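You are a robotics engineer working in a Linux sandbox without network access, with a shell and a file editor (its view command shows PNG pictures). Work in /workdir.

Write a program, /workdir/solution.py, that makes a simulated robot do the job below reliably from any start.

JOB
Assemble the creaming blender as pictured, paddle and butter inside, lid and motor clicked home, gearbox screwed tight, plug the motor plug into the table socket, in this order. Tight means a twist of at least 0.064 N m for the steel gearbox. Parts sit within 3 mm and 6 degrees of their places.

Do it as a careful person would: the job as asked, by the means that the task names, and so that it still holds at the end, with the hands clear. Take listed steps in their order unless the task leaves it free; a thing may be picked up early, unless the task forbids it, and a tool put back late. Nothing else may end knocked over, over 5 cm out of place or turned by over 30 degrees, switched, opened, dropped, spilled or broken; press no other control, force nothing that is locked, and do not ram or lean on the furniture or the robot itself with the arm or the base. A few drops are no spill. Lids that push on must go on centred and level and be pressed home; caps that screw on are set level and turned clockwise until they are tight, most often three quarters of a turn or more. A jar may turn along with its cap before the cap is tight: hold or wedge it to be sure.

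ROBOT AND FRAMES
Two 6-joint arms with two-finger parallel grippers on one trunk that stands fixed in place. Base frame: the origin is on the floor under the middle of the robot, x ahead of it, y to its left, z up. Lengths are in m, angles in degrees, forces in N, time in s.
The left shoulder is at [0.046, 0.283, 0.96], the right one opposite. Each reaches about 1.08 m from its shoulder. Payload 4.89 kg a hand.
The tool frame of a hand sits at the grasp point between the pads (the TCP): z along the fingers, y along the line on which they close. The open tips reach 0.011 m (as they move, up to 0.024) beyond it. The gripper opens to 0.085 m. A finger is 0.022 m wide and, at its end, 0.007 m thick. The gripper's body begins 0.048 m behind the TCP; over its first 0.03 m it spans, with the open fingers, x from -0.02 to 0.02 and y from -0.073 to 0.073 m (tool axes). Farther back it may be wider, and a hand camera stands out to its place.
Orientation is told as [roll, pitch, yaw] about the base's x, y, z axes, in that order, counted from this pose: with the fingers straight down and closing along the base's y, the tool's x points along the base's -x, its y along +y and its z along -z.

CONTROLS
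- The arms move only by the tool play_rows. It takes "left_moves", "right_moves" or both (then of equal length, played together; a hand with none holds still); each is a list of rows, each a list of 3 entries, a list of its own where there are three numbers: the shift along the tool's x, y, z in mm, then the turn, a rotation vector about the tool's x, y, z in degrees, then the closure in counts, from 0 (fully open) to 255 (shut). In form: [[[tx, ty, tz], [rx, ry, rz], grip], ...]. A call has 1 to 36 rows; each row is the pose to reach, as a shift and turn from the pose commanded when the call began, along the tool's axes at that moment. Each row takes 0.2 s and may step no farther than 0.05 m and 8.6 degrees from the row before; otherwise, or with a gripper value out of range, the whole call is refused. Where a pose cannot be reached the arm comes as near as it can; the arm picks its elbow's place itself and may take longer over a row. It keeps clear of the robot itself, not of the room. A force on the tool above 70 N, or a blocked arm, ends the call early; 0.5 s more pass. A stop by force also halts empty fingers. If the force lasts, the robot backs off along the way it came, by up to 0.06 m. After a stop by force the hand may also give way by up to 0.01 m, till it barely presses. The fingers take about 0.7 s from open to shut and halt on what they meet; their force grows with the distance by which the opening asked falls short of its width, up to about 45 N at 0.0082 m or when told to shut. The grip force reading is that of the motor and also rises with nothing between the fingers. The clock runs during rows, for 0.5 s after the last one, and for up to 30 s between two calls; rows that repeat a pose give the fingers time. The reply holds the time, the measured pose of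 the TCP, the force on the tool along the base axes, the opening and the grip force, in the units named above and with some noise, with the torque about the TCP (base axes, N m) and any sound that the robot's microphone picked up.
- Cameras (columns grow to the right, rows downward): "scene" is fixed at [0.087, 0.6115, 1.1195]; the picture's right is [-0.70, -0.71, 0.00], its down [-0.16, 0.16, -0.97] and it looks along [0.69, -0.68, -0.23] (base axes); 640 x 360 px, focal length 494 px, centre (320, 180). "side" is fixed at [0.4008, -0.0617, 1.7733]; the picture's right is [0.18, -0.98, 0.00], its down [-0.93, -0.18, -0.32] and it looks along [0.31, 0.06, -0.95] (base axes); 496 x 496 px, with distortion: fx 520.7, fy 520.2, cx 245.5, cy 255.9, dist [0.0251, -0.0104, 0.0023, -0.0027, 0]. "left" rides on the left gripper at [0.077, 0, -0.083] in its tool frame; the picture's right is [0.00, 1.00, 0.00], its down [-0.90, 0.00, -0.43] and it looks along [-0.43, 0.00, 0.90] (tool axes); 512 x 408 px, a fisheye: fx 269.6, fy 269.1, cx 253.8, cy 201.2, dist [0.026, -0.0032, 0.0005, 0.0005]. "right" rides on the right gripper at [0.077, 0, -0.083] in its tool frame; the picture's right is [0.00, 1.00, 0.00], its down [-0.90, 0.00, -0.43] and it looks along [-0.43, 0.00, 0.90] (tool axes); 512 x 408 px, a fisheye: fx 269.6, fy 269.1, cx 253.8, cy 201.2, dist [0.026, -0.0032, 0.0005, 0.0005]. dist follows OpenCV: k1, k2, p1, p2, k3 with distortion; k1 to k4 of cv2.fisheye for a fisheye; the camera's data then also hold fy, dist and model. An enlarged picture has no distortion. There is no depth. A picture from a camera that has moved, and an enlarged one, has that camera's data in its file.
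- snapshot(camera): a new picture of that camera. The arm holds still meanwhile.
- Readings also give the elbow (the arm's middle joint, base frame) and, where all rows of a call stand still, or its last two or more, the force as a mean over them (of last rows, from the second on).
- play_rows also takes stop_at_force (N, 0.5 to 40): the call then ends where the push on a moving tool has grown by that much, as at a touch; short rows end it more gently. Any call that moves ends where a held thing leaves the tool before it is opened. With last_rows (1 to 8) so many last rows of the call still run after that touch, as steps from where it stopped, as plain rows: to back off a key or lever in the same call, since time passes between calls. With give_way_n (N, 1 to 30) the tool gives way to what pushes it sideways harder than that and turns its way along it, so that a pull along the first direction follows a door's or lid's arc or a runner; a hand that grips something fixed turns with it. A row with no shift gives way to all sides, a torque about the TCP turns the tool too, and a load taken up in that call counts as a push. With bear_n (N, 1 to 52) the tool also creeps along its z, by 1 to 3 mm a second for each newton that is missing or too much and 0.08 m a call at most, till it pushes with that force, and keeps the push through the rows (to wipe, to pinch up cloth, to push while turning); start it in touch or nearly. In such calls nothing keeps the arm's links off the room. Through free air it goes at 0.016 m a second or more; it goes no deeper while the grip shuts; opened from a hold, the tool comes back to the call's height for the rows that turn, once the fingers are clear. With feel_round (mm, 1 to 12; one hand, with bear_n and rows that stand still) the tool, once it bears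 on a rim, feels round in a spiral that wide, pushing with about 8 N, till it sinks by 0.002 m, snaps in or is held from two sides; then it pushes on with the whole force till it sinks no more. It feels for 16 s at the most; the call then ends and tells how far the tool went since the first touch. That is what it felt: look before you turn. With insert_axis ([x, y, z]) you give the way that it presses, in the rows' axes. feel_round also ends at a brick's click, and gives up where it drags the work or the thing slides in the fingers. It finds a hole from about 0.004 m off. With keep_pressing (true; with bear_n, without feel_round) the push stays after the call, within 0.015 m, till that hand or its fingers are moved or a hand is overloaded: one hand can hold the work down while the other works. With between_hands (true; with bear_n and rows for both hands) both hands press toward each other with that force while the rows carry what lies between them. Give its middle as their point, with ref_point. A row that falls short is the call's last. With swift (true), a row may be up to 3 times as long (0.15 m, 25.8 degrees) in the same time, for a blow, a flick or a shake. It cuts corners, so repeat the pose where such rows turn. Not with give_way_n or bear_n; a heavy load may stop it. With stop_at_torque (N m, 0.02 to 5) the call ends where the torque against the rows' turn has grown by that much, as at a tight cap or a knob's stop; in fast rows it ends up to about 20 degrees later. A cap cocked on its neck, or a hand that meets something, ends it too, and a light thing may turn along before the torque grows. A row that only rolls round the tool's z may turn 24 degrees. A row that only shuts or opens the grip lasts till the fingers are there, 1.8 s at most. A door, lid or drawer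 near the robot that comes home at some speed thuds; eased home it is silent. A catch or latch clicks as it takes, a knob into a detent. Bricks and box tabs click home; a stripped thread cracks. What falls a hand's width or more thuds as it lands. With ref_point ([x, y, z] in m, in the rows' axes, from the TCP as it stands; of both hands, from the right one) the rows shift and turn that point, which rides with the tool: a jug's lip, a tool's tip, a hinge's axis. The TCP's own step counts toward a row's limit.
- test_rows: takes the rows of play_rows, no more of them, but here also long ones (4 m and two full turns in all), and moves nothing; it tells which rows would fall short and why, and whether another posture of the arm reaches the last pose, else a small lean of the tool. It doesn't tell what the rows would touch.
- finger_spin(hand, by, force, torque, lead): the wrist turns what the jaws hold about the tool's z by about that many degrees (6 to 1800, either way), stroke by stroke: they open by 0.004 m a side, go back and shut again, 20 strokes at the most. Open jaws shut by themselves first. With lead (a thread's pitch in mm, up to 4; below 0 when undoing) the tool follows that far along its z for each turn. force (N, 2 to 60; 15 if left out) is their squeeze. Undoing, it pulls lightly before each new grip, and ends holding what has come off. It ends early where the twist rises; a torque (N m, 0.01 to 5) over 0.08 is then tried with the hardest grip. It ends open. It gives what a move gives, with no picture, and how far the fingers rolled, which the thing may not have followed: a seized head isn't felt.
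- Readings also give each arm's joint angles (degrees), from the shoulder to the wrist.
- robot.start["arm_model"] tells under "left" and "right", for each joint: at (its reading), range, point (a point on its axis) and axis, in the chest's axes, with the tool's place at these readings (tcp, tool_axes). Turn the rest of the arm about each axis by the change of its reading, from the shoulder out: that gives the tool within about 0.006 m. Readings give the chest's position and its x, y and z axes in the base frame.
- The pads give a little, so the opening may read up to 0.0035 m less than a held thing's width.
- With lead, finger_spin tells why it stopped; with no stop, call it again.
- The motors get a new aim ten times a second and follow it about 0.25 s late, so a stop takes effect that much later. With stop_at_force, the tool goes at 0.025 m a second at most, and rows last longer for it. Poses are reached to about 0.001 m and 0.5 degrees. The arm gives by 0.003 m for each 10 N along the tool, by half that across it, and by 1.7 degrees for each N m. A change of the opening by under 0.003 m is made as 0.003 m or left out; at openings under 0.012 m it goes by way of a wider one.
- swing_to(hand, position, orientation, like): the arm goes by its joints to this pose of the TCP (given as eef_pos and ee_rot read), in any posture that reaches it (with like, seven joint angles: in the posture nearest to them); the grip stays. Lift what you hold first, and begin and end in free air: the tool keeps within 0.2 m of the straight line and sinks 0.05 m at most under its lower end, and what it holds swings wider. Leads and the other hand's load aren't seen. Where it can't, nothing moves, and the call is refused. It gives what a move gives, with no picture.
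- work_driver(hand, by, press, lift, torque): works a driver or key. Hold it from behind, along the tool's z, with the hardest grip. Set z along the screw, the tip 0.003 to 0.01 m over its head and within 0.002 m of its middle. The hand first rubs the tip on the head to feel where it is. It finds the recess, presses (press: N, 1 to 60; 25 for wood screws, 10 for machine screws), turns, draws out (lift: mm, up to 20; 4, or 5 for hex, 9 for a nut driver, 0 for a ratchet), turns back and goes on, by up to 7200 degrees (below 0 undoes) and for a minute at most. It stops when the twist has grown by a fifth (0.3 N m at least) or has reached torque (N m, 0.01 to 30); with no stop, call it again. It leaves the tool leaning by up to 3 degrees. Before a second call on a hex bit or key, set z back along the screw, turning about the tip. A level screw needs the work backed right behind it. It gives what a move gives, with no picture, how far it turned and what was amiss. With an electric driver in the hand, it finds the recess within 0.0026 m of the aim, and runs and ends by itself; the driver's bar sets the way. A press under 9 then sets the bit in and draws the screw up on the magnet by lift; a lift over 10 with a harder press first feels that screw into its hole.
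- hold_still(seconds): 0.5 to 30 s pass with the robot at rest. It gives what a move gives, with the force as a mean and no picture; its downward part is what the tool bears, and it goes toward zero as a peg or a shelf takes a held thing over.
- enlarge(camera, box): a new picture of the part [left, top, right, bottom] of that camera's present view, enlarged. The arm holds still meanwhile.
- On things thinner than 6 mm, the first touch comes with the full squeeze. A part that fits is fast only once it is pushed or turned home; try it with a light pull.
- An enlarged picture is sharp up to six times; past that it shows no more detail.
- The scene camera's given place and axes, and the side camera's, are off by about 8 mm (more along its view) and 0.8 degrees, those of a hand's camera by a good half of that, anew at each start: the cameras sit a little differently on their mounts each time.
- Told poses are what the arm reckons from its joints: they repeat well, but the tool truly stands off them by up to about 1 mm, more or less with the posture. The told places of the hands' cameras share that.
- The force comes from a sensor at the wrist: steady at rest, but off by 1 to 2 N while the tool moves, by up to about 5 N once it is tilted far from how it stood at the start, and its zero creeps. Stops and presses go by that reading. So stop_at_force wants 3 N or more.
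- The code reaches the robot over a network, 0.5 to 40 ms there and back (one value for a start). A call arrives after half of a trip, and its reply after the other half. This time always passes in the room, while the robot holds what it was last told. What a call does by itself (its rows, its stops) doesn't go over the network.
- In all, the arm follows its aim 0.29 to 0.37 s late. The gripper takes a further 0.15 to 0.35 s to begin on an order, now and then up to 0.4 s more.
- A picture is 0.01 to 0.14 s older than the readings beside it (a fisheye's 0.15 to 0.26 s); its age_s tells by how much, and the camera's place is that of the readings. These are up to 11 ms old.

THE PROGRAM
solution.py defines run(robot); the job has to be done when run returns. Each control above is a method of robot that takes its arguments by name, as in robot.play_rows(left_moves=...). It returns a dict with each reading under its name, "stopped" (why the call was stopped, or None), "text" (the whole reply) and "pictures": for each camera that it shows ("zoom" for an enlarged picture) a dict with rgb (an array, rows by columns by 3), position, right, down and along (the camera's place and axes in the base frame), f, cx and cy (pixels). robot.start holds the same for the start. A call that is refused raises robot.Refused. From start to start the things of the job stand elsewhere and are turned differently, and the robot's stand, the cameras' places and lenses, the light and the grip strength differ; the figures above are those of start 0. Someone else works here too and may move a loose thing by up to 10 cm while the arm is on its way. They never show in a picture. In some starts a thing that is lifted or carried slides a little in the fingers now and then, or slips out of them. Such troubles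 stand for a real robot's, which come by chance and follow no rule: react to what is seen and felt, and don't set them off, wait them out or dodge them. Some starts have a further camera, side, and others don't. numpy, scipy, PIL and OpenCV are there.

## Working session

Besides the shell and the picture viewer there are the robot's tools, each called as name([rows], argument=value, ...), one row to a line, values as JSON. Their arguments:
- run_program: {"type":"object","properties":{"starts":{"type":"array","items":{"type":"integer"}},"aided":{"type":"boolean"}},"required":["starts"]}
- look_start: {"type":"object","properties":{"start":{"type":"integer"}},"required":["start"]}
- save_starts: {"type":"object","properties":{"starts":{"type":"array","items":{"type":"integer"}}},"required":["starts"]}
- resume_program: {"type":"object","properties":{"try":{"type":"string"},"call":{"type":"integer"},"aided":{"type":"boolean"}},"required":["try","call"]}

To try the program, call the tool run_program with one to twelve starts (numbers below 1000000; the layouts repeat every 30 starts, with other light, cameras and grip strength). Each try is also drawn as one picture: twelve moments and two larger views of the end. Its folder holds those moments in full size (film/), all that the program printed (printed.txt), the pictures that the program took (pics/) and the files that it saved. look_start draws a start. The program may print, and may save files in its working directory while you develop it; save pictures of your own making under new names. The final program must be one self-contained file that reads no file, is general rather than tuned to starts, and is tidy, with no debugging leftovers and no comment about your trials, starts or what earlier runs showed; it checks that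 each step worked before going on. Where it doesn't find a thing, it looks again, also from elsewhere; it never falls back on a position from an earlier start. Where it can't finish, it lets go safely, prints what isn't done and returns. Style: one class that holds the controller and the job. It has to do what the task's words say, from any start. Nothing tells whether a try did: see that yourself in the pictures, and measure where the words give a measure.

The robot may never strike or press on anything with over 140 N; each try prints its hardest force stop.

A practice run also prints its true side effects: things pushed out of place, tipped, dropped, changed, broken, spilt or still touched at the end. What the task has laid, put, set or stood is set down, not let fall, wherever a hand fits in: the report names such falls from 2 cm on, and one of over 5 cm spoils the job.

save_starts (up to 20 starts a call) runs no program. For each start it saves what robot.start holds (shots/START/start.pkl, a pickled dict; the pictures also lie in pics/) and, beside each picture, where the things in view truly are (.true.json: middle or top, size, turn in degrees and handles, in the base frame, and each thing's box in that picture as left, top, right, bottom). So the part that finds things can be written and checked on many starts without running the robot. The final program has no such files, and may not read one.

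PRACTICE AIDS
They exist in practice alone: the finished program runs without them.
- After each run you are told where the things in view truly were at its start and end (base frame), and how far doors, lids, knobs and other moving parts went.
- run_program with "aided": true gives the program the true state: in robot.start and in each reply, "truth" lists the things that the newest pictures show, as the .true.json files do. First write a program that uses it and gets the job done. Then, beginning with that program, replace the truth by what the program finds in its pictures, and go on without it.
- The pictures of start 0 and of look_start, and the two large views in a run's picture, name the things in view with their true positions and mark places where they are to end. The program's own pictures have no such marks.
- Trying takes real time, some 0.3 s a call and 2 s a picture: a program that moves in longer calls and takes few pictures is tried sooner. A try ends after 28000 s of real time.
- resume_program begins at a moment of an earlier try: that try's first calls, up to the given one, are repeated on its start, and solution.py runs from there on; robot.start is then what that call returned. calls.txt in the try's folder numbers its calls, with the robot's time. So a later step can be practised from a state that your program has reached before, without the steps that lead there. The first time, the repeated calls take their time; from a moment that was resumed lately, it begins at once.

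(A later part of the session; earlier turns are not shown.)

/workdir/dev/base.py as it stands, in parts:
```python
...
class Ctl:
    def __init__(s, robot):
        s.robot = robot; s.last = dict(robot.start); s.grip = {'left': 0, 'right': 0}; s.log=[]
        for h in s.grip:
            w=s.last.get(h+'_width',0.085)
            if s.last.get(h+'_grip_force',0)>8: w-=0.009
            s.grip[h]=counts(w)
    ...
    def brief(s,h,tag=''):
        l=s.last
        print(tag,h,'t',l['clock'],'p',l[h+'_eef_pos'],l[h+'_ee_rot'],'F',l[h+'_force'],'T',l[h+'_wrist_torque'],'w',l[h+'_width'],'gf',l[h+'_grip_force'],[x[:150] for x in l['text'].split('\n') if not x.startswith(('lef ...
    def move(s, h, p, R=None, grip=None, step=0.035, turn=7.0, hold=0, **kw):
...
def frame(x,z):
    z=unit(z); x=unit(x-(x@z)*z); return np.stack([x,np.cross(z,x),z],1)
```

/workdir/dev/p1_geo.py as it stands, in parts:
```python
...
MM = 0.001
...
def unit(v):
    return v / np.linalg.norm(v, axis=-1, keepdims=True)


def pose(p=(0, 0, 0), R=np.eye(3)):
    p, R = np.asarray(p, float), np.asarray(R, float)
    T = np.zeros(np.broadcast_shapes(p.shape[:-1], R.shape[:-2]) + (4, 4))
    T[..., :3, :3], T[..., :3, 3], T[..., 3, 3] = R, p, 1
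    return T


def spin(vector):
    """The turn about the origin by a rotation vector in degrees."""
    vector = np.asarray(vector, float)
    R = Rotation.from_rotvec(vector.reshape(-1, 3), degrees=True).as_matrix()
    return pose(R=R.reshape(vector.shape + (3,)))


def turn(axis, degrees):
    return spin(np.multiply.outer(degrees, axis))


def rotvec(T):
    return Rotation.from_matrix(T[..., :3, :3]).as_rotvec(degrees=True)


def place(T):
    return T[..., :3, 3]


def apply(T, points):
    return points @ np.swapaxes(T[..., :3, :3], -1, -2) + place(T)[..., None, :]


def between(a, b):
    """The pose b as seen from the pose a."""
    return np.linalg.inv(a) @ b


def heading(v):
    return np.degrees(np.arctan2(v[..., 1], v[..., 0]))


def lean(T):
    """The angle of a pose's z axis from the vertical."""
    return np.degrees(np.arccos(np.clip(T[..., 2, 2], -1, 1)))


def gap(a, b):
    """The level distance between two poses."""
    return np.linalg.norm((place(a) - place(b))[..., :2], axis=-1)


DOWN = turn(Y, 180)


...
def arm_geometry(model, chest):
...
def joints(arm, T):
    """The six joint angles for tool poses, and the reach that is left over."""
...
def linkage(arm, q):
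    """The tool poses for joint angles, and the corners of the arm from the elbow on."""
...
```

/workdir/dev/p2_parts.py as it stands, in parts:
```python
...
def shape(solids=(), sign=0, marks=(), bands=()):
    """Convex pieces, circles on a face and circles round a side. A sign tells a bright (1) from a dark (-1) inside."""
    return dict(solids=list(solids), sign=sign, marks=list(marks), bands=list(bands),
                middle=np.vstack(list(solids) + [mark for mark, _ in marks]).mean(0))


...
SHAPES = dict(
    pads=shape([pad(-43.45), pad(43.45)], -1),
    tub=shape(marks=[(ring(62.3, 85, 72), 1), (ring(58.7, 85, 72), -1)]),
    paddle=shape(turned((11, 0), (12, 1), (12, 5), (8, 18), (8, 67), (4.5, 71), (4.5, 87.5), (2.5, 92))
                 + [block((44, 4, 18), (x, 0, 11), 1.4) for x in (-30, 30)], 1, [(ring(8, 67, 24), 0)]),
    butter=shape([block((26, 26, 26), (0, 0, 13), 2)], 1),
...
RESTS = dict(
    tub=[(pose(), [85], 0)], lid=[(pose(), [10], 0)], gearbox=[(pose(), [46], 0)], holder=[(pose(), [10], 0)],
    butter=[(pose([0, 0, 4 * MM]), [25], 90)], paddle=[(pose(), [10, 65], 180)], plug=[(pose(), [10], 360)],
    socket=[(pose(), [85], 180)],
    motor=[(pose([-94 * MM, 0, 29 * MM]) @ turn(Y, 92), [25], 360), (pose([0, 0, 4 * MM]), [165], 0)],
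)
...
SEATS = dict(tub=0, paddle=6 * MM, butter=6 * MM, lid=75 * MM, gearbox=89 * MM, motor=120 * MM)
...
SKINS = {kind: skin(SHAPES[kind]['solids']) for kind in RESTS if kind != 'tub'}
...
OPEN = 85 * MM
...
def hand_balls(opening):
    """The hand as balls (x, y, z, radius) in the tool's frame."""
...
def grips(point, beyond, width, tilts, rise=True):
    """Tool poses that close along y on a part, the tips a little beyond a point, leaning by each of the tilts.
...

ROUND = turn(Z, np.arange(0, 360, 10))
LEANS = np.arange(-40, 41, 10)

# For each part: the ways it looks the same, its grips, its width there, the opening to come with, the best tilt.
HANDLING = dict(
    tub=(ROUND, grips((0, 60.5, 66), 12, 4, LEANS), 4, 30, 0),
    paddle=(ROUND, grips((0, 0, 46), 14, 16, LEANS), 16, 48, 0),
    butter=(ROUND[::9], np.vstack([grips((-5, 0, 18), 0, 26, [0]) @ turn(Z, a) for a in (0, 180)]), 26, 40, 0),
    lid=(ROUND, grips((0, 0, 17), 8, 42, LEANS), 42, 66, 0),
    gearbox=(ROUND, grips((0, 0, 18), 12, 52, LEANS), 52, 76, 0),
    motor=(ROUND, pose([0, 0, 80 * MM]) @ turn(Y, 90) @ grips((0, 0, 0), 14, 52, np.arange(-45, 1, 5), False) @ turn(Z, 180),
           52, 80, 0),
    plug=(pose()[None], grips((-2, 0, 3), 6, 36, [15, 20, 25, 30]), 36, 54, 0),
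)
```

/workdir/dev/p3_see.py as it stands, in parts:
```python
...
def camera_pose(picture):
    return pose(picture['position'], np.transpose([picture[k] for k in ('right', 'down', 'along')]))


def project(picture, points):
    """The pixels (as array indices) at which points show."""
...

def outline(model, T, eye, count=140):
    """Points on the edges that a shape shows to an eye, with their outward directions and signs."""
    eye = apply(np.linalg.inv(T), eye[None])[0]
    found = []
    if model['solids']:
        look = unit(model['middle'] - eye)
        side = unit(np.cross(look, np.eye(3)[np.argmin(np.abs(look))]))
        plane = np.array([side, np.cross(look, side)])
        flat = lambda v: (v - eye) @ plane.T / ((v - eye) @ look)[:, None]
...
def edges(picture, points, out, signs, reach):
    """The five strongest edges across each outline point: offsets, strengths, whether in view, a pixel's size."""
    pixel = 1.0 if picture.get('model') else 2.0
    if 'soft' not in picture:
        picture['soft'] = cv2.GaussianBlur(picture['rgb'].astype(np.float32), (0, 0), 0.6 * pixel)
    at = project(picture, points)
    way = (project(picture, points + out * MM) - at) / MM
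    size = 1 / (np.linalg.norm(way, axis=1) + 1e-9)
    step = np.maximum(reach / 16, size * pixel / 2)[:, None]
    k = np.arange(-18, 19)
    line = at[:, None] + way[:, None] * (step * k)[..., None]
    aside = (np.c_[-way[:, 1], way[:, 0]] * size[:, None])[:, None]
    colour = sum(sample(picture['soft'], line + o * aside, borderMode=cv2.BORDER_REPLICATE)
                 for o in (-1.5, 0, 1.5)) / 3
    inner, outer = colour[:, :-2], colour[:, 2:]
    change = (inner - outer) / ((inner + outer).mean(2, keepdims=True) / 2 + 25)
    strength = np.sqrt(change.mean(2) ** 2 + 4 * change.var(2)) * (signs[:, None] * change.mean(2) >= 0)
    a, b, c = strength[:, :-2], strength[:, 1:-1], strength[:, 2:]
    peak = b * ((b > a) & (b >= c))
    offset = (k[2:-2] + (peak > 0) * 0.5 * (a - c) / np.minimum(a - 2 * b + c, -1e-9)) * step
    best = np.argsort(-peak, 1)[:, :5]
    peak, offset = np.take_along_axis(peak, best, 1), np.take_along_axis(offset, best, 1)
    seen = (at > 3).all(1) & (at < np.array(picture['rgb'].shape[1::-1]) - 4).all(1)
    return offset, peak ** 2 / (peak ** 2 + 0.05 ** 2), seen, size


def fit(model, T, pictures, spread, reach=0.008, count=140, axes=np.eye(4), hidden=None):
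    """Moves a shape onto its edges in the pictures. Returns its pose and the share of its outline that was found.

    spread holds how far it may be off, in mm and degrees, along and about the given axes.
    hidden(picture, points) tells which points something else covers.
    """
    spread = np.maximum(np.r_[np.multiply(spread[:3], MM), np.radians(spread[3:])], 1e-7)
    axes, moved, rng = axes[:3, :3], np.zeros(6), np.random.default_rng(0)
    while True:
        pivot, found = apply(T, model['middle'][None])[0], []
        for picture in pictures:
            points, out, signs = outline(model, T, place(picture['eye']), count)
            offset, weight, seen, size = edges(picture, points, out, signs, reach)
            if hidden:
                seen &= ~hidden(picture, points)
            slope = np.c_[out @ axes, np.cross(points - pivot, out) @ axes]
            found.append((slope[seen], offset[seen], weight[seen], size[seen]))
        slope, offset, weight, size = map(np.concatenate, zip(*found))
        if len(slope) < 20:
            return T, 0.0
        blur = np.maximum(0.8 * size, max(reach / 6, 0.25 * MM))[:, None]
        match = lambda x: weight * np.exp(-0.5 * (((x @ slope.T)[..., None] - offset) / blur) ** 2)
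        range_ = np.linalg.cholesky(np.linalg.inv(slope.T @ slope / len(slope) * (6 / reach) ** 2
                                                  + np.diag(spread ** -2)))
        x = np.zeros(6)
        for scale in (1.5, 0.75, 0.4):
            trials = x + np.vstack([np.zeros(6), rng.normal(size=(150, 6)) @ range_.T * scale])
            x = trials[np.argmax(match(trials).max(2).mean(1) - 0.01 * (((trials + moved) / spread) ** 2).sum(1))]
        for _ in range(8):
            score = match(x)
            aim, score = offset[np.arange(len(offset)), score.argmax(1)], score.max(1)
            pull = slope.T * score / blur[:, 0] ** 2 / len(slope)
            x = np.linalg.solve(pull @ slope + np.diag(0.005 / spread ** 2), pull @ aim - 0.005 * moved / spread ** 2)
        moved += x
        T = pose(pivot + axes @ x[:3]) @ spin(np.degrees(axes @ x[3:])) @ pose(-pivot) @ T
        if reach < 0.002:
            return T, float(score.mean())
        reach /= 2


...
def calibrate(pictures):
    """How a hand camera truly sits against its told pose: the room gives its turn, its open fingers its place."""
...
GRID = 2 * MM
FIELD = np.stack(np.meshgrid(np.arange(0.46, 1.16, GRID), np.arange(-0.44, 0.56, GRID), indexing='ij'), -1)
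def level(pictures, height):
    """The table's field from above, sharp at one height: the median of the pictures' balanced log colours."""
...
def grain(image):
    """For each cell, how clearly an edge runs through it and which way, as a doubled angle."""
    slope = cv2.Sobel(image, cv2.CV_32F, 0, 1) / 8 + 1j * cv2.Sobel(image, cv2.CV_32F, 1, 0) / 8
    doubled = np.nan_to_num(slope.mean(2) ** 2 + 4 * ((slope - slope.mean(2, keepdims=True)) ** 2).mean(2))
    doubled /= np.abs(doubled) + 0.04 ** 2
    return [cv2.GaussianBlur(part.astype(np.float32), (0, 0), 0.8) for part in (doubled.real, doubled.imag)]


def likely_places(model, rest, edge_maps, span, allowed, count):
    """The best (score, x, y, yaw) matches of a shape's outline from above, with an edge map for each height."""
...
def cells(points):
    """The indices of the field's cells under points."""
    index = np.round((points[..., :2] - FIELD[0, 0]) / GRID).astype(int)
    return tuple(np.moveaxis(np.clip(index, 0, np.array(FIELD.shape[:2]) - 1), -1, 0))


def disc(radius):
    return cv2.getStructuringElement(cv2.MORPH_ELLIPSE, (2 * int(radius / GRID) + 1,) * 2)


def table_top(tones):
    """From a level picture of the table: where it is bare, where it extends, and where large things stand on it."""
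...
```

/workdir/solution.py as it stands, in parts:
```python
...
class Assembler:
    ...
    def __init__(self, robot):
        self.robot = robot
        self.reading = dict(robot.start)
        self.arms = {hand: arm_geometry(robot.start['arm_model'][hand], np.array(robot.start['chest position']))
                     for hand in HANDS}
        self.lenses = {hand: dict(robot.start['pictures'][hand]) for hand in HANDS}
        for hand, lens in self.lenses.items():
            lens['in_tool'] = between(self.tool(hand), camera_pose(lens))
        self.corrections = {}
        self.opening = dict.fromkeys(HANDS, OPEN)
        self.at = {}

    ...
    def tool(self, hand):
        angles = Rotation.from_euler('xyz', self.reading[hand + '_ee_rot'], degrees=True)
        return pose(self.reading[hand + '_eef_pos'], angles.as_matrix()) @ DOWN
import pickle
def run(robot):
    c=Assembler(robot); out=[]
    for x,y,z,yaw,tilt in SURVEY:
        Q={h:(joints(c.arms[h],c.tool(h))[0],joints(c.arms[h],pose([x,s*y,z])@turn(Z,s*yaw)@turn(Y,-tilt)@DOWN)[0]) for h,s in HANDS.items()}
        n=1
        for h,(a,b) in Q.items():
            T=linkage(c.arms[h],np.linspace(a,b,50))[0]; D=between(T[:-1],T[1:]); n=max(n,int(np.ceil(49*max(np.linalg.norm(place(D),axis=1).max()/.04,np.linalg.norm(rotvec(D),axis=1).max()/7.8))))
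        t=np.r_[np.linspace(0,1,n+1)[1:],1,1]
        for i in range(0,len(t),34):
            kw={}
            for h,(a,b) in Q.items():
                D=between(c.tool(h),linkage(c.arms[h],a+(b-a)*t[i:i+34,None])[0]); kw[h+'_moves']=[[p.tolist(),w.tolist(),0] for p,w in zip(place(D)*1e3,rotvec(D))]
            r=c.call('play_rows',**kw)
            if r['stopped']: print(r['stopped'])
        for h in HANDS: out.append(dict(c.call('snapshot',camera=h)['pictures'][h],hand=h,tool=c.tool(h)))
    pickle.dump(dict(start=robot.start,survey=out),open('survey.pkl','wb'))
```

```bash
cd /workdir/dev; python3 - <<'E'
s=open('p2_parts.py').read()
i=s.index('ROUND = turn(')
s=s[:i]+'''ROUND = turn(Z, np.arange(0, 360, 10))
LEANS = [0, 10, -10, 20, -20, 30, -30, 40, -40]
FLIP = turn(Z, 180)

# For each part: the turns under which it grips the same, its grips (best first), its width, the opening to come with.
HANDLING = dict(
    tub=(ROUND, grips((0, 60.5, 64), 12, 4, LEANS), 4 * MM, 30 * MM),
    paddle=(ROUND, grips((0, 0, 46), 14, 16, LEANS), 16 * MM, 48 * MM),
    butter=(ROUND[::9], grips((-5, 0, 18), 0, 26, [0]) @ turn(Z, [0, 180]), 26 * MM, 40 * MM),
    lid=(ROUND, grips((0, 0, 17), 8, 42, LEANS), 42 * MM, 66 * MM),
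    gearbox=(ROUND, grips((0, 0, 18), 12, 52, LEANS), 52 * MM, 76 * MM),
    motor=(ROUND, pose([0, 0, 80 * MM]) @ turn(Y, 90)
           @ grips((0, 0, 0), 14, 52, [30, 35, 25, 40, 20, 45, 15, 10, 5, 0], False) @ FLIP, 52 * MM, 80 * MM),
    plug=(pose()[None], grips((-2, 0, 3), 6, 36, [20, 15, 25, 30]), 36 * MM, 54 * MM),
)
'''
open('p2_parts.py','w').write(s)
s=open('p1_geo.py').read()
s=s.replace('''DOWN = turn(Y, 180)
''','''def effort(path, step):
    """How many rows it takes to each pose of a path, at a step in metres and a turn to match."""
    moves = between(path[:-1], path[1:])
    rows = np.maximum(np.linalg.norm(place(moves), axis=1), np.linalg.norm(rotvec(moves), axis=1) / 190) / step
    return np.r_[0, np.cumsum(rows + 1e-9)]


def spaced(path, count):
    """So many poses, evenly spread along a path after its first."""
    run = effort(path, 1)
    at = np.linspace(0, run[-1], count + 1)[1:]
    k = np.clip(np.searchsorted(run, at) - 1, 0, len(path) - 2)
    share, moves = ((at - run[k]) / np.diff(run)[k])[:, None], between(path[k], path[k + 1])
    return path[k] @ pose(place(moves) * share) @ spin(rotvec(moves) * share)


DOWN = turn(Y, 180)
''')
s+='''

def reaches(arm, T, slack=0.006):
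    """Whether the arm takes tool poses with some reach and joint travel to spare, and its wrist well bent."""
    q, left = joints(arm, T)
    within = (q > arm['limits'][:, 0] + 6) & (q < arm['limits'][:, 1] - 6)
    return within.all(-1) & (left > slack) & (np.abs(q[..., 4] - 90) < 68)
'''
open('p1_geo.py','w').write(s)
s=open('p3_see.py').read()
s=s.replace("np.diag(0.005 / spread ** 2), pull @ aim - 0.005 * moved / spread ** 2)","np.diag(0.03 / spread ** 2), pull @ aim - 0.03 * moved / spread ** 2)")
s=s.replace('''    seen = (at > 3).all(1) & (at < np.array(picture['rgb'].shape[1::-1]) - 4).all(1)
    return offset, peak ** 2 / (peak ** 2 + 0.05 ** 2), seen, size
''','''    return offset, peak ** 2 / (peak ** 2 + 0.05 ** 2), size
''').replace("offsets, strengths, whether in view, a pixel's size.","their offsets and strengths, and a pixel's size.")
s=s.replace('''def outline(model''','''def in_view(picture, points, cover=None):
    """Which points lie in the picture and behind none of the covering balls."""
    at = project(picture, points)
    seen = (at > 3).all(1) & (at < np.array(picture['rgb'].shape[1::-1]) - 4).all(1)
    if cover is not None:
        ways, balls = points - place(picture['eye']), cover[:, :3] - place(picture['eye'])
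        depth = unit(ways) @ balls.T
        seen &= ~(((balls ** 2).sum(1) - depth ** 2 < cover[:, 3] ** 2) & (depth > 0)
                  & (depth < np.linalg.norm(ways, axis=1)[:, None] + 2 * MM)).any(1)
    return seen


def outline(model''')
s=s.replace("axes=np.eye(4), hidden=None):","axes=np.eye(4), cover=None):").replace("    hidden(picture, points) tells which points something else covers.\n","")
s=s.replace('''            offset, weight, seen, size = edges(picture, points, out, signs, reach)
            if hidden:
                seen &= ~hidden(picture, points)
''','''            offset, weight, size = edges(picture, points, out, signs, reach)
            seen = in_view(picture, points, cover)
''')
open('p3_see.py','w').write(s)
E
cat > p4_job.py <<'E'


# ---------------------------------------------------------------- the job

HANDS = dict(left=1, right=-1)
PARTS = ('tub', 'socket', 'holder', 'lid', 'gearbox', 'motor', 'plug', 'paddle', 'butter 1', 'butter 2')

# Where the left hand looks at the table from (x, y, z, yaw, tilt), and where it waits. The right hand mirrors it.
SURVEY = [(0.70, 0.20, 1.05, 0, 25), (0.68, 0.27, 1.06, 0, 0), (0.78, 0.17, 1.06, 65, 0),
          (0.80, 0.24, 1.06, -60, 20), (0.82, 0.20, 1.06, -100, -10), (0.86, 0.22, 1.06, -160, 0)]
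WAITING = (0.47, 0.42, 1.08, 0, 0)


def station(hand, x, y, z, yaw, tilt):
    return pose([x, HANDS[hand] * y, z]) @ turn(Z, HANDS[hand] * yaw) @ turn(Y, -tilt) @ DOWN


def kind(name):
    return name.split()[0]


def require(condition, trouble):
    if not condition:
        raise RuntimeError(trouble)


class Assembler:
    """Moves the two arms and does the job. What goes wrong raises RuntimeError, and the step is tried again."""

    def __init__(self, robot):
        self.robot = robot
        self.reading = dict(robot.start)
        self.arms = {hand: arm_geometry(robot.start['arm_model'][hand], np.array(robot.start['chest position']))
                     for hand in HANDS}
        self.lenses = {hand: dict(robot.start['pictures'][hand]) for hand in HANDS}
        self.cameras = {hand: between(self.tool(hand), camera_pose(self.lenses[hand])) for hand in HANDS}
        self.corrections = {}  # from told to true camera poses, in the tool's frame
        self.openings = dict.fromkeys(HANDS, OPEN)
        self.hand = 'left'  # the hand at work
        self.held = self.in_hand = self.taken_from = None  # the part it holds, its pose in the hand and before
        self.clicked = False
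        self.table = self.bare = self.extent = None
        self.walls = np.zeros((0, 3))
        self.at = {}  # where the parts are
        self.stack = ['tub']  # the parts that are in or on the tub

    # ---- the robot

    def call(self, control, **arguments):
        reply = getattr(self.robot, control)(**arguments)
        self.reading.update(reply)
        sounds = reply['text'].partition('heard')[2].partition('\n')[0]
        self.clicked |= 'snap' in sounds or 'click' in sounds
        return reply

    def tool(self, hand=None):
        hand = hand or self.hand
        angles = Rotation.from_euler('xyz', self.reading[hand + '_ee_rot'], degrees=True)
        return pose(self.reading[hand + '_eef_pos'], angles.as_matrix()) @ DOWN

    def play(self, paths, **options):
        """One call that takes each hand through its poses. Returns why it stopped, if it did."""
        for hand, path in paths.items():
            moves, closure = between(self.tool(hand), path), round(255 * (1 - self.openings[hand] / OPEN))
            options[hand + '_moves'] = [[shift, spun, closure] for shift, spun
                                        in zip((place(moves) / MM).tolist(), rotvec(moves).tolist())]
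        return self.call('play_rows', **options)['stopped']

    def follow(self, paths, step=0.04, **options):
        """Follows paths of any length to their ends, and comes to rest there."""
        while True:
            paths = {hand: np.vstack([[self.tool(hand)], path]) for hand, path in paths.items()}
            count = int(max(effort(path, step)[-1] for path in paths.values())) + 1
            paths = {hand: spaced(path, count) for hand, path in paths.items()}
            rows = np.minimum(np.arange(min(count + 2, 36)), count - 1)
            stopped = self.play({hand: path[rows] for hand, path in paths.items()}, **options)
            self.check_hold()
            if stopped or count <= 34:
                return stopped
            paths = {hand: path[rows[-1]:] for hand, path in paths.items()}

    def move(self, *path, step=None):
        stopped = self.follow({self.hand: path}, step or (0.03 if self.held else 0.04))
        require(not stopped, f'the {self.hand} hand was stopped: {stopped}')

    def feel(self, goal, gentle, force=5):
        """Goes straight to a pose, the last stretch gently, unless it touches something. Tells whether it did."""
        way = place(self.tool()) - place(goal)
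        if np.linalg.norm(way) > gentle + 5 * MM:
            if self.follow({self.hand: [pose(unit(way) * gentle) @ goal]}, 5 * MM, stop_at_force=force):
                return True
        return gentle > 0 and bool(self.follow({self.hand: [goal]}, 2 * MM, stop_at_force=force))

    def press(self, way, force, **options):
        axis = (way @ self.tool()[:3, :3]).tolist()
        self.play({self.hand: np.array([self.tool()] * 10)}, bear_n=force, insert_axis=axis, **options)
        self.check_hold()

    def set_opening(self, opening):
        self.openings[self.hand] = opening
        self.play({self.hand: np.array([self.tool()] * 3)})

    def check_hold(self):
        if self.held and self.reading[self.hand + '_width'] < HANDLING[kind(self.held)][2] * 0.7:
            lost, self.held = self.held, None
            require(False, f'the {lost} slipped out of the fingers')

    # ---- room and routes

    def obstacles(self, but=()):
        """The surfaces of all that stands on the table, for distance queries."""
        skins = [apply(T, SKINS[kind(name)]) for name, T in self.at.items() if name != self.held and name not in but]
        return cKDTree(np.vstack([self.walls] + skins))

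    def balls(self, hand, loaded=True):
        """A hand and what it holds as balls in the tool's frame."""
        if not self.held or hand != self.hand:
            return hand_balls(self.openings[hand])
        load = apply(self.in_hand, SKINS[kind(self.held)])
        load = load[np.unique(np.round(load / 0.008), axis=0, return_index=True)[1]]
        return np.vstack([hand_balls(HANDLING[kind(self.held)][2])] + [np.c_[load, np.full(len(load), 0.004)]] * loaded)

    def room(self, hand, poses, balls, obstacles):
        """The clearance of hand and arm at each pose, up to 5 cm. The table is known better, so its gap counts more."""
        corners = linkage(self.arms[hand], joints(self.arms[hand], poses)[0])[1]
        links = np.hstack([corners[:, :-1] + np.diff(corners, axis=1) * share for share in (0.4, 0.6, 0.8, 1)])
        centres, radii = np.hstack([apply(poses, balls[:, :3]), links]), np.r_[balls[:, 3], [0.05] * links.shape[1]]
        near = obstacles.query(centres, distance_upper_bound=0.1)[0] - radii
        return np.minimum(np.minimum(near, 4 * (centres[..., 2] - radii - self.table)).min(1), 0.05)

    def strain(self, hand, poses, balls, obstacles):
        """How awkward each of an array of tool poses is: infinite where it is out of reach or touches something."""
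        cost, good = np.full(poses.shape[:-2], np.inf), reaches(self.arms[hand], poses)
        if good.any():
            q, slack = joints(self.arms[hand], poses[good])
            room = self.room(hand, poses[good], balls, obstacles)
            cost[good] = np.where(room > 2 * MM, 4 * np.exp(-room / 0.012) + 0.4 * np.exp(-slack / 0.02)
                                  + 0.3 * ((q[:, 4] - 90) / 60) ** 2 + 0.2 * (q[:, 5] / 170) ** 4, np.inf)
        return cost

    def raised(self, hand, poses, height):
        """Poses lifted until nothing of hand and load is under a height, and drawn in to stay within reach."""
        balls, arm = self.balls(hand), self.arms[hand]
        lowest = (apply(poses, balls[:, :3])[..., 2] - balls[:, 3]).min(-1)
        poses = pose(np.outer(np.maximum(height - lowest, 0), Z)) @ poses
        for _ in range(3):
            inward = unit((arm['base'] - place(poses)) * [1, 1, 0])
            poses = pose(inward * np.maximum(0.005 - joints(arm, poses)[1], 0)[:, None]) @ poses
        return poses

    def route(self, hand, goal):
        """The lowest clear way to a pose: up, across by the joints, and down."""
        arm, ends, balls = self.arms[hand], np.array([self.tool(hand), goal]), self.balls(hand)
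        if self.table is None:
            return linkage(arm, np.linspace(*joints(arm, ends)[0], 30))[0]
        obstacles = self.obstacles()
        end_room, best = self.room(hand, ends, balls, obstacles), (np.inf, None)
        for height in [0] * int(effort(ends, 1)[-1] < 0.16) + [0.11, 0.16, 0.22, 0.28, 0.35, 0.42]:
            across = linkage(arm, np.linspace(*joints(arm, self.raised(hand, ends, self.table + height))[0], 30))[0]
            path = np.vstack([ends[:1], self.raised(hand, across, self.table + height), ends[1:]])
            probes, run = spaced(path, 40), np.linspace(0, effort(path, 1)[-1], 41)[1:]
            wanted = np.minimum(np.minimum(end_room[0] + 0.1 * run, end_room[1] + 0.1 * (run[-1] - run)), 0.035)
            lack = max((wanted - 3 * MM - self.room(hand, probes, balls, obstacles)).max(), 0)
            best = min(best, (lack + 0.01 * height, path), key=lambda option: option[0])
            if not lack:
                break
        return best[1]

    def travel(self, goal):
        self.move(*self.route(self.hand, goal))

    def use(self, hand):
        """Makes a hand the one at work, and sends the other to wait."""
        for other in set(HANDS) - {hand}:
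            if gap(self.tool(other), station(other, *WAITING)) > 0.02:
                self.hand, self.openings[other] = other, OPEN
                self.travel(station(other, *WAITING))
        self.hand = hand

    # ---- looking

    def view(self, hand, tool):
        """The camera's data for a pose of its hand."""
        return dict(self.lenses[hand], eye=tool @ self.corrections[hand] @ self.cameras[hand])

    def picture(self, hand, points=None):
        """A picture from a hand: the whole view, or the part that shows some points."""
        tool = self.tool(hand)
        if points is None:
            picture = self.call('snapshot', camera=hand)['pictures'][hand]
        else:
            size = np.array(self.lenses[hand]['rgb'].shape[1::-1])
            pixels = np.clip(project(self.view(hand, tool), points), 0, size)
            middle, half = (pixels.max(0) + pixels.min(0)) / 2, np.ptp(pixels, axis=0).max() / 2 + 22
            box = np.clip([middle - half, middle + half], 0, size).astype(int).ravel().tolist()
            picture = self.call('enlarge', camera=hand, box=box)['pictures']['zoom']
        eye = tool @ self.corrections.get(hand, pose()) @ between(tool, camera_pose(picture))
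        return dict(picture, eye=eye, tool=tool, hand=hand)

    def cover(self, tool, loaded=True):
        """The balls with which the hand at work hides things from its camera."""
        balls = self.balls(self.hand, loaded)
        balls = balls[balls[:, 2] > -0.09]
        return np.c_[apply(tool, balls[:, :3]), balls[:, 3] + MM]

    def survey(self):
        """Pictures of the table from all the stations that the free hands can take."""
        hands = [hand for hand in HANDS if not (self.held and hand == self.hand)]
        if self.held:
            self.travel(self.raised(self.hand, pose([-0.15, HANDS[self.hand] * 0.2, 0])[None] @ self.tool(), self.table + 0.12)[0])
        self.openings.update(dict.fromkeys(hands, OPEN))
        pictures = []
        for view in SURVEY:
            goals = {hand: station(hand, *view) for hand in hands}
            if self.table is not None:
                goals = {hand: goal for hand, goal in goals.items()
                         if self.room(hand, goal[None], hand_balls(OPEN), self.obstacles())[0] > 0.03}
            if goals:
                stopped = self.follow({hand: self.route(hand, goal) for hand, goal in goals.items()})
                require(not stopped, f'the survey was stopped: {stopped}')
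                pictures += [self.picture(hand) for hand in goals]
        self.follow({hand: self.route(hand, station(hand, *WAITING)) for hand in hands})
        return pictures

    def map_table(self, pictures):
        """Calibrates the cameras, then finds the table's height by the tub's rim, its extent and what stands on it."""
        for hand in set(HANDS) - set(self.corrections):
            own = [picture for picture in pictures if picture['hand'] == hand]
            mount = calibrate(own)
            self.corrections[hand] = self.cameras[hand] @ mount @ np.linalg.inv(self.cameras[hand])
            for picture in own:
                picture['eye'] = picture['eye'] @ mount
        anywhere = np.ones(FIELD.shape[:2], bool)
        score, x, y, _, height = max(
            (*likely_places(SHAPES['tub'], pose(), {85: grain(level(pictures, z + 0.085))}, 0, anywhere, 1)[0], z)
            for z in np.arange(0.68, 0.81, 0.01))
        tub, quality = fit(SHAPES['tub'], pose([x, y, height]), pictures, (4, 4, 8, 0, 0, 0))
        require(quality > 0.35, 'the tub was not found')
        self.table = tub[2, 3]
        self.bare, self.extent, large = table_top(level(pictures, self.table + 3 * MM))
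        foot = FIELD[::3, ::3][(large & ~cv2.erode(large.astype(np.uint8), disc(0.008)).astype(bool))[::3, ::3]]
        self.walls = np.vstack([np.c_[foot, np.full(len(foot), self.table + z)] for z in np.arange(0, 0.2, 0.01)])

    def put(self, name, T):
        """Notes where a part is. The parts of the stack move together."""
        if name in self.stack and name in self.at:
            shift = pose(place(T) - place(self.at[name]))
            self.at.update({other: shift @ self.at[other] for other in self.stack})
        self.at[name] = T

    def detect(self, name, pictures, within=np.inf):
        """Searches pictures for a part, up to some distance from where it was. Tells whether it was found."""
        model, allowed = SHAPES[kind(name)], self.extent.copy()
        foot = self.table + SEATS[kind(name)] * (name in self.stack)
        if name in self.at:
            allowed &= np.linalg.norm(FIELD - place(self.at[name])[:2], axis=2) < within
        if kind(name) == 'butter':
            tones = np.nan_to_num(level(pictures, foot + 0.03))
            allowed &= tones[..., 1] - tones[..., 2] > 0.4
            for other in {'butter 1', 'butter 2'} & set(self.at) - {name}:
                allowed &= np.linalg.norm(FIELD - place(self.at[other])[:2], axis=2) > 0.02
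        found = [(0, 0, None)]
        for rest, heights, span in RESTS[kind(name)]:
            edge_maps = {height: grain(level(pictures, foot + height * MM)) for height in heights}
            for score, x, y, yaw in likely_places(model, rest, edge_maps, span, allowed, 5):
                if score + 0.7 > 2 * max(found)[0] - 0.15:
                    T, quality = fit(model, pose([x, y, foot]) @ turn(Z, yaw) @ rest, pictures,
                                     (4, 4, 1.5, 0, 0, 8 * (span > 0)), count=60 if len(pictures) > 2 else 140)
                    found.append(((quality * 2 + score) / 3, len(found), T))
        merit, _, T = max(found)
        self.log('detect', name, np.round(sorted(f[0] for f in found)[::-1][:3], 2))  # DEV
        if merit > 0.38:
            self.put(name, T)
        return merit > 0.38

    def find_parts(self):
        """Surveys the table and notes where all loose parts and the stack are."""
        pictures = self.survey()
        if self.table is None:
            self.map_table(pictures)
        names = [name for name in PARTS if name != self.held and (name not in self.stack or name == self.top())]
        for name in set(names) & {'butter 1', 'butter 2'}:
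            self.at.pop(name, None)
        missing = [name for name in names if not self.detect(name, pictures) and name != 'holder']
        return pictures, missing

    def top(self):
        """The part by which the stack is seen best."""
        return [name for name in self.stack if name in ('tub', 'lid', 'gearbox')][-1]

    def viewpoint(self, name, near):
        """A pose close to a given one, from which the camera sees much of a part."""
        ahead = unit(np.cross(near[:3, 1], Z))
        shifts = np.array([up * Z + far * ahead for up in (0, 0.04, 0.08, 0.13)
                           for far in (0, 0.04, -0.04, 0.08, -0.08, 0.13, -0.13)])
        poses = pose(shifts) @ near
        points = outline(SHAPES[kind(name)], self.at[name], place(self.view(self.hand, near)['eye']), 60)[0]
        seen = np.array([in_view(self.view(self.hand, T), points, self.cover(T)).mean() for T in poses])
        strain = self.strain(self.hand, poses, self.balls(self.hand), self.obstacles())
        return poses[np.argmax(seen - 1.5 * np.linalg.norm(shifts, axis=1) - 0.1 * np.minimum(strain, 100))]

    def measure(self, name, picture=None, rise=1.0):
        """Refines a part's pose by a close picture. Tells whether it was there."""
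        model, T = SHAPES[kind(name)], self.at[name]
        picture = picture or self.picture(self.hand, apply(T, SKINS[kind(name)]))
        free = kind(name) in ('paddle', 'butter', 'plug', 'socket') or lean(T) > 45
        rock = dict(plug=5, motor=1).get(name, 0)
        T, quality = fit(model, T, [picture], (3, 3, rise, rock, rock, 6 * free), cover=self.cover(picture['tool']))
        self.log('measure', name, T, quality, picture)  # DEV
        if quality > 0.45:
            self.put(name, T)
        return quality > 0.45

    def locate(self, name, near):
        """Measures a part from near a pose. If it is gone, searches for it and returns False."""
        self.travel(self.viewpoint(name, near))
        if self.measure(name):
            return True
        before = self.at[name]
        if self.detect(name, [self.picture(self.hand)], 0.15):
            return np.abs(self.at[name] - before).max() < 4 * MM
        require(name not in self.find_parts()[1], f'the {name} was not found')
        return False

    def measure_held(self, picture):
        """Measures how the part lies in the fingers, which leave it free mainly in the plane of their pads."""
        tool, model = picture['tool'], SHAPES[kind(self.held)]
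        fits = [fit(model, tool @ self.in_hand, [picture], (3 * k, 0.7, 3 * k, 1, 3 * k, 1), 0.005 * k, axes=tool,
                    cover=self.cover(tool, False)) for k in (1, 2.5)]
        T, quality = max(fits, key=lambda result: result[1])
        self.log('held', self.held, T, quality, picture)  # DEV
        if quality < 0.15:
            lost, self.held = self.held, None
            require(False, f'the {lost} is not in the fingers')
        require(quality > 0.35, f'the {self.held} lies askew in the fingers')
        self.in_hand = between(tool, T)

    # ---- taking and placing

    def seat_costs(self, hand, name, tools, way):
        """How awkward it is to come to tool poses along a way, and to leave them along the fingers."""
        balls, obstacles = hand_balls(HANDLING[kind(name)][3]), self.obstacles([name])
        if kind(name) == 'butter' and way is not None:
            tools = pose(0.03 * Z) @ tools
        way = -Z if way is None else way
        stages = (tools, pose(-0.05 * way) @ tools, tools @ pose(-0.05 * Z))
        return np.max([self.strain(hand, stage, balls, obstacles) for stage in stages], 0)

    def choose_grip(self, name, goals, way, extra=0):
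        """The best hand, turn and grip for taking a part to one of some poses, or None."""
        turns, holds = HANDLING[kind(name)][:2]
        best = (np.inf, None)
        for hand in HANDS:
            placing = (self.seat_costs(hand, name, goals[:, None] @ holds, way) + np.reshape(extra, (-1, 1))).min(0)
            cost = self.seat_costs(hand, name, self.at[name] @ turns[:, None] @ holds, None)
            cost += placing + 0.1 * np.arange(len(holds)) + 0.1 * (hand != self.hand)
            i, j = np.unravel_index(cost.argmin(), cost.shape)
            best = min(best, (cost[i, j], (hand, turns[i], holds[j])), key=lambda option: option[0])
        self.log('grip', name, round(best[0], 2), best[1] and (best[1][0], np.round(joints(self.arms[best[1][0]], self.at[name] @ best[1][1] @ best[1][2])[0]), round(180 - lean(self.at[name] @ best[1][1] @ best[1][2]))))  # DEV
        return best[1]

    def choose_goal(self, goals, way, extra=0):
        """The number of the pose to which the held part is brought most easily."""
        arm, tools = self.arms[self.hand], goals @ np.linalg.inv(self.in_hand)
        cost = self.seat_costs(self.hand, self.held, tools, way) + extra
        cost += np.abs(joints(arm, tools)[0] - joints(arm, self.tool())[0]).sum(1) / 800
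        require(np.isfinite(cost.min()), f'the {self.held} cannot be brought to its place in this grip')
        return cost.argmin()

    def grasp(self, name, grip):
        """Comes to a part along the fingers and closes them on it."""
        width, tool = HANDLING[kind(name)][2], self.at[name] @ grip
        self.travel(tool @ pose(-0.05 * Z))
        if self.feel(tool, 0) and np.linalg.norm(place(tool) - place(self.tool())) > 4 * MM:
            self.move(self.tool() @ pose(-0.05 * Z))
            require(False, f'the fingers met something on their way to the {name}')
        self.set_opening(width - 2 * MM if kind(name) == 'butter' else max(width - 14 * MM, 0))
        found = self.reading[self.hand + '_width']
        self.log('grasp', name, found, self.reading[self.hand + '_grip_force'])  # DEV
        if abs(found - width) > 3 * MM:
            self.let_go(name)
            require(False, f'the fingers did not close well on the {name}')

    def let_go(self, name, back=0.05):
        self.held = None
        self.set_opening(HANDLING[kind(name)][3])
        self.move(self.tool() @ pose(-back * Z), step=0.02)

    def take(self, name, goals, way=-Z, extra=0):
        """Picks a part up so that it can go to one of the poses that goals() gives. Returns the turn of its grip."""
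        for _ in range(4):
            choice = self.choose_grip(name, goals(), way, extra)
            require(choice, f'no grip on the {name} is within reach')
            hand, turned_by, hold = choice
            self.use(hand)
            self.openings[hand] = HANDLING[kind(name)][3]
            before = self.at[name]
            if self.locate(name, before @ turned_by @ hold @ pose(-0.05 * Z)):
                break
        else:
            require(False, f'the {name} could not be measured')
        self.grasp(name, turned_by @ hold)
        self.held, self.in_hand, self.taken_from = name, np.linalg.inv(turned_by @ hold), self.at[name]
        self.move(pose(0.05 * Z) @ self.tool(), step=0.015)
        return np.linalg.inv(turned_by)

    def set_down(self, T):
        """Sets the held part down on the table."""
        name = self.held
        aim = lambda height: pose(height * Z) @ T @ np.linalg.inv(self.in_hand)
        self.travel(aim(0.04))
        try:
            self.measure_held(self.picture(self.hand, apply(self.tool() @ self.in_hand, SKINS[kind(name)])))
        except RuntimeError:
            require(self.held, f'the {name} was lost on the way')
        self.move(aim(0.04))
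        self.feel(aim(0 if kind(name) == 'butter' else -4 * MM), 0.014)
        self.put(name, self.tool() @ self.in_hand)
        self.let_go(name)

    def shift(self, name, rests, wish):
        """Moves a part to a bare spot of the table. wish(poses) tells how poorly each would suit."""
        footprint = np.zeros(self.bare.shape, np.uint8)
        cv2.fillConvexPoly(footprint, cv2.convexHull(np.c_[cells(apply(self.at[name], SKINS[name]))[::-1]]), 1)
        free = ((self.bare | cv2.dilate(footprint, disc(0.02))) & self.extent).astype(np.uint8)
        for other in set(self.at) - {name} - set(self.stack if name == 'tub' else ()):
            free[cells(apply(self.at[other], SKINS[kind(other)]))] = 0
        space = cv2.distanceTransform(free, cv2.DIST_L2, 3) * GRID
        spots = FIELD[::8, ::8][space[::8, ::8] > 0.02]
        poses = (pose(np.c_[spots, np.full(len(spots), self.table)])[:, None] @ rests).reshape(-1, 4, 4)
        margin = space[cells(apply(poses, SKINS[name][::37]))].min(1)
        cost = np.where(margin > 4 * MM, 2 * np.exp(-margin / 0.015) + wish(poses), np.inf)
        best = np.argsort(cost)[:10 if len(rests) == 1 else 150]
        require(np.isfinite(cost[best]).any(), f'there is no free spot for the {name}')
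        turns = ROUND if len(rests) == 1 else pose()[None]
        goals, extra = (poses[best, None] @ turns).reshape(-1, 4, 4), np.repeat(cost[best], len(turns))
        relabel = self.take(name, lambda: goals, extra=extra)
        self.set_down(goals[self.choose_goal(goals @ relabel, -Z, extra)] @ relabel)

    def line_up(self, base, seats, way, hover):
        """Brings the held part to hover before the best of its seats on a base. Returns its pose when home there."""
        sight = self.top() if base == 'tub' else base
        aim = lambda: pose(-hover * way) @ self.at[base] @ seat @ np.linalg.inv(self.in_hand)
        for _ in range(4):
            seat = seats[self.choose_goal(self.at[base] @ seats, way)]
            if self.locate(sight, aim()):
                break
        else:
            require(False, f'the {sight} could not be measured')
        for _ in range(4):
            self.travel(aim())
            points = outline(SHAPES[sight], self.at[sight], place(self.view(self.hand, self.tool())['eye']))[0]
            seen = in_view(self.view(self.hand, self.tool()), points, self.cover(self.tool()))
            load = apply(self.tool() @ self.in_hand, SKINS[kind(self.held)])
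            picture = self.picture(self.hand, np.vstack([load, points[seen]]))
            self.measure_held(picture)
            if seen.mean() > 0.5:
                require(self.measure(sight, picture), f'the {sight} has moved')
            off = between(self.tool(), aim())
            if np.linalg.norm(place(off)) < 2.5 * MM and np.linalg.norm(rotvec(off)) < 2:
                break
        self.move(aim())
        return self.at[base] @ seat

    def short_of(self, home, way):
        """How far the held part still has to go along a way."""
        return (place(home) - place(self.tool() @ self.in_hand)) @ way

    def insert(self, name, base, seats, hover, play, way=-Z):
        """Takes a part and feels it into a seat until it is at most play short of home. Returns its home."""
        if self.held != name:
            if not self.choose_grip(name, self.at[base] @ seats, way):
                self.bring_near(name)
            self.relabel = self.take(name, lambda: self.at[base] @ seats, way)
        for attempt in range(3):
            home = self.line_up(base, seats @ self.relabel, way, hover)
            above, self.clicked = self.tool(), False
            self.feel(pose(3 * MM * way) @ home @ np.linalg.inv(self.in_hand), min(hover, 0.032))
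            self.log('touch', name, round(self.short_of(home, way) / MM, 1))  # DEV
            if self.short_of(home, way) > play and attempt:
                self.press(way, 10, feel_round=4)
            if self.short_of(home, way) <= play:
                return home
            self.move(above, step=0.01)
        require(False, f'the {name} does not go into its place')

    def click_home(self, home, way):
        """Presses the held part until it clicks."""
        for force in (26, 34, 44):
            if not self.clicked:
                self.press(way, force)
                self.log('press', force, round(self.short_of(home, way) / MM, 1), self.clicked)  # DEV
        require(self.clicked, f'the {self.held} did not click')

    def leave(self, name, home, back=0.05, tolerance=4 * MM):
        """Lets go of a part that is in its place, and looks whether it stays there."""
        self.at[name] = home
        self.let_go(name, back)
        self.travel(self.viewpoint(name, self.tool()))
        require(self.measure(name, rise=3) and np.abs(place(self.at[name]) - place(home)).max() < tolerance,
                f'the {name} did not stay in its place')
        self.at[name] = pose(place(home), self.at[name][:3, :3])
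        self.stack.append(name)

    # ---- the steps

    def seats(self, name):
        return pose(SEATS[name] * Z) @ ROUND

    def bring_near(self, name):
        """Moves a part that no grip takes straight to its place to where it lies handier."""
        if name == 'motor':
            wish = lambda T: 4 * gap(T @ pose(0.25 * Z), self.at['socket']) + 0.5 * T[:, 0, 2] + 4 * gap(T @ pose(0.08 * Z), pose([0.7, 0, 0]))
            self.shift(name, ROUND[::2] @ RESTS['motor'][0][0], wish)
        else:
            self.shift(name, ROUND[::3], lambda T: 6 * gap(T, pose([0.7, 0, 0])))

    def reach_into_tub(self):
        """Moves the tub nearer if the hand that gets at the butter cannot reach straight down into it."""
        cubes = [self.at[name] for name in ('butter 1', 'butter 2') if name not in self.stack]
        hand = min(HANDS, key=lambda hand: max(gap(T, pose(self.arms[hand]['base'])) for T in cubes))
        slack = lambda hand, T: joints(self.arms[hand], pose(place(T) + 0.15 * Z) @ DOWN)[1]
        if slack(hand, self.at['tub']) < 0.015:
            self.shift('tub', pose()[None], lambda T: np.where(slack(hand, T) > 0.025, 5 * gap(T, self.at['tub']), np.inf)
                       + 5 * np.maximum(-np.minimum(slack('left', T), slack('right', T)), 0))

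    def find_all(self):
        pictures, missing = self.find_parts()
        require(not missing, 'not found: ' + ', '.join(missing))
        self.cord_in_way = cord_near(pictures, self.at['tub'])

    def make_room(self):
        if self.cord_in_way:
            self.bring_near('motor')
            self.find_all()
        self.reach_into_tub()

    def fit_paddle(self):
        self.leave('paddle', self.insert('paddle', 'tub', self.seats('paddle'), 0.09, 4 * MM), tolerance=6 * MM)

    def add_butter(self, name):
        """Sets a cube on the tub's floor, on a free side of the blades."""
        if self.held != name:
            self.reach_into_tub()
        seats = turn(Z, [90, -90]) @ pose([28 * MM, 0, 0])
        for other in {'butter 1', 'butter 2'} & set(self.stack):
            seats = seats[[np.argmax(gap(self.at['paddle'] @ seats, self.at[other]))]]
        if self.held != name:
            self.relabel = self.take(name, lambda: self.at['paddle'] @ seats)
        home = self.line_up('paddle', seats @ self.relabel, -Z, 0.1)
        self.feel(pose(2 * MM * Z) @ home @ np.linalg.inv(self.in_hand), 0.02, 4)
        self.log('touch', name, round(self.short_of(home, -Z) / MM, 1))  # DEV
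        if self.short_of(home, -Z) > 0.016:
            self.move(pose(0.1 * Z) @ home @ np.linalg.inv(self.in_hand), step=0.01)
            require(False, f'the {name} does not go down into the tub')
        self.held, self.at[name] = None, home
        self.set_opening(31 * MM)
        self.move(pose(0.1 * Z) @ self.tool(), step=0.015)
        self.travel(self.viewpoint(name, self.tool()))
        require((self.measure(name) or self.detect(name, [self.picture(self.hand)], 0.06))
                and gap(self.at[name], self.at['tub']) < 0.05, f'the {name} is not in the tub')
        self.stack.append(name)

    def close_lid(self):
        home = self.insert('lid', 'tub', self.seats('lid'), 0.035, 4 * MM)
        self.click_home(home, -Z)
        self.leave('lid', home)

    def set_gearbox(self):
        self.leave('gearbox', pose(3 * MM * Z) @ self.insert('gearbox', 'tub', self.seats('gearbox'), 0.035, 6 * MM))

    def tighten_gearbox(self):
        """Turns the gearbox clockwise, in the longest strokes that there is room for, until the twist rises."""
        holds = turn(Z, -np.arange(0, 720, 5)) @ grips((0, 0, 24), 12, 52, [0])
        for _ in range(8):
            best = (0, None, None)
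            for hand in HANDS:
                free = self.seat_costs(hand, 'gearbox', self.at['gearbox'] @ holds, -Z) < 2.5
                runs = [np.argmin(np.r_[free[k:k + 60], False]) for k in range(72)]
                best = max(best, (max(runs) + 0.5 * (hand == self.hand), hand, np.argmax(runs)), key=lambda run: run[0])
            length, hand, first = best
            require(length > 5, 'there is no room to turn the gearbox')
            self.use(hand)
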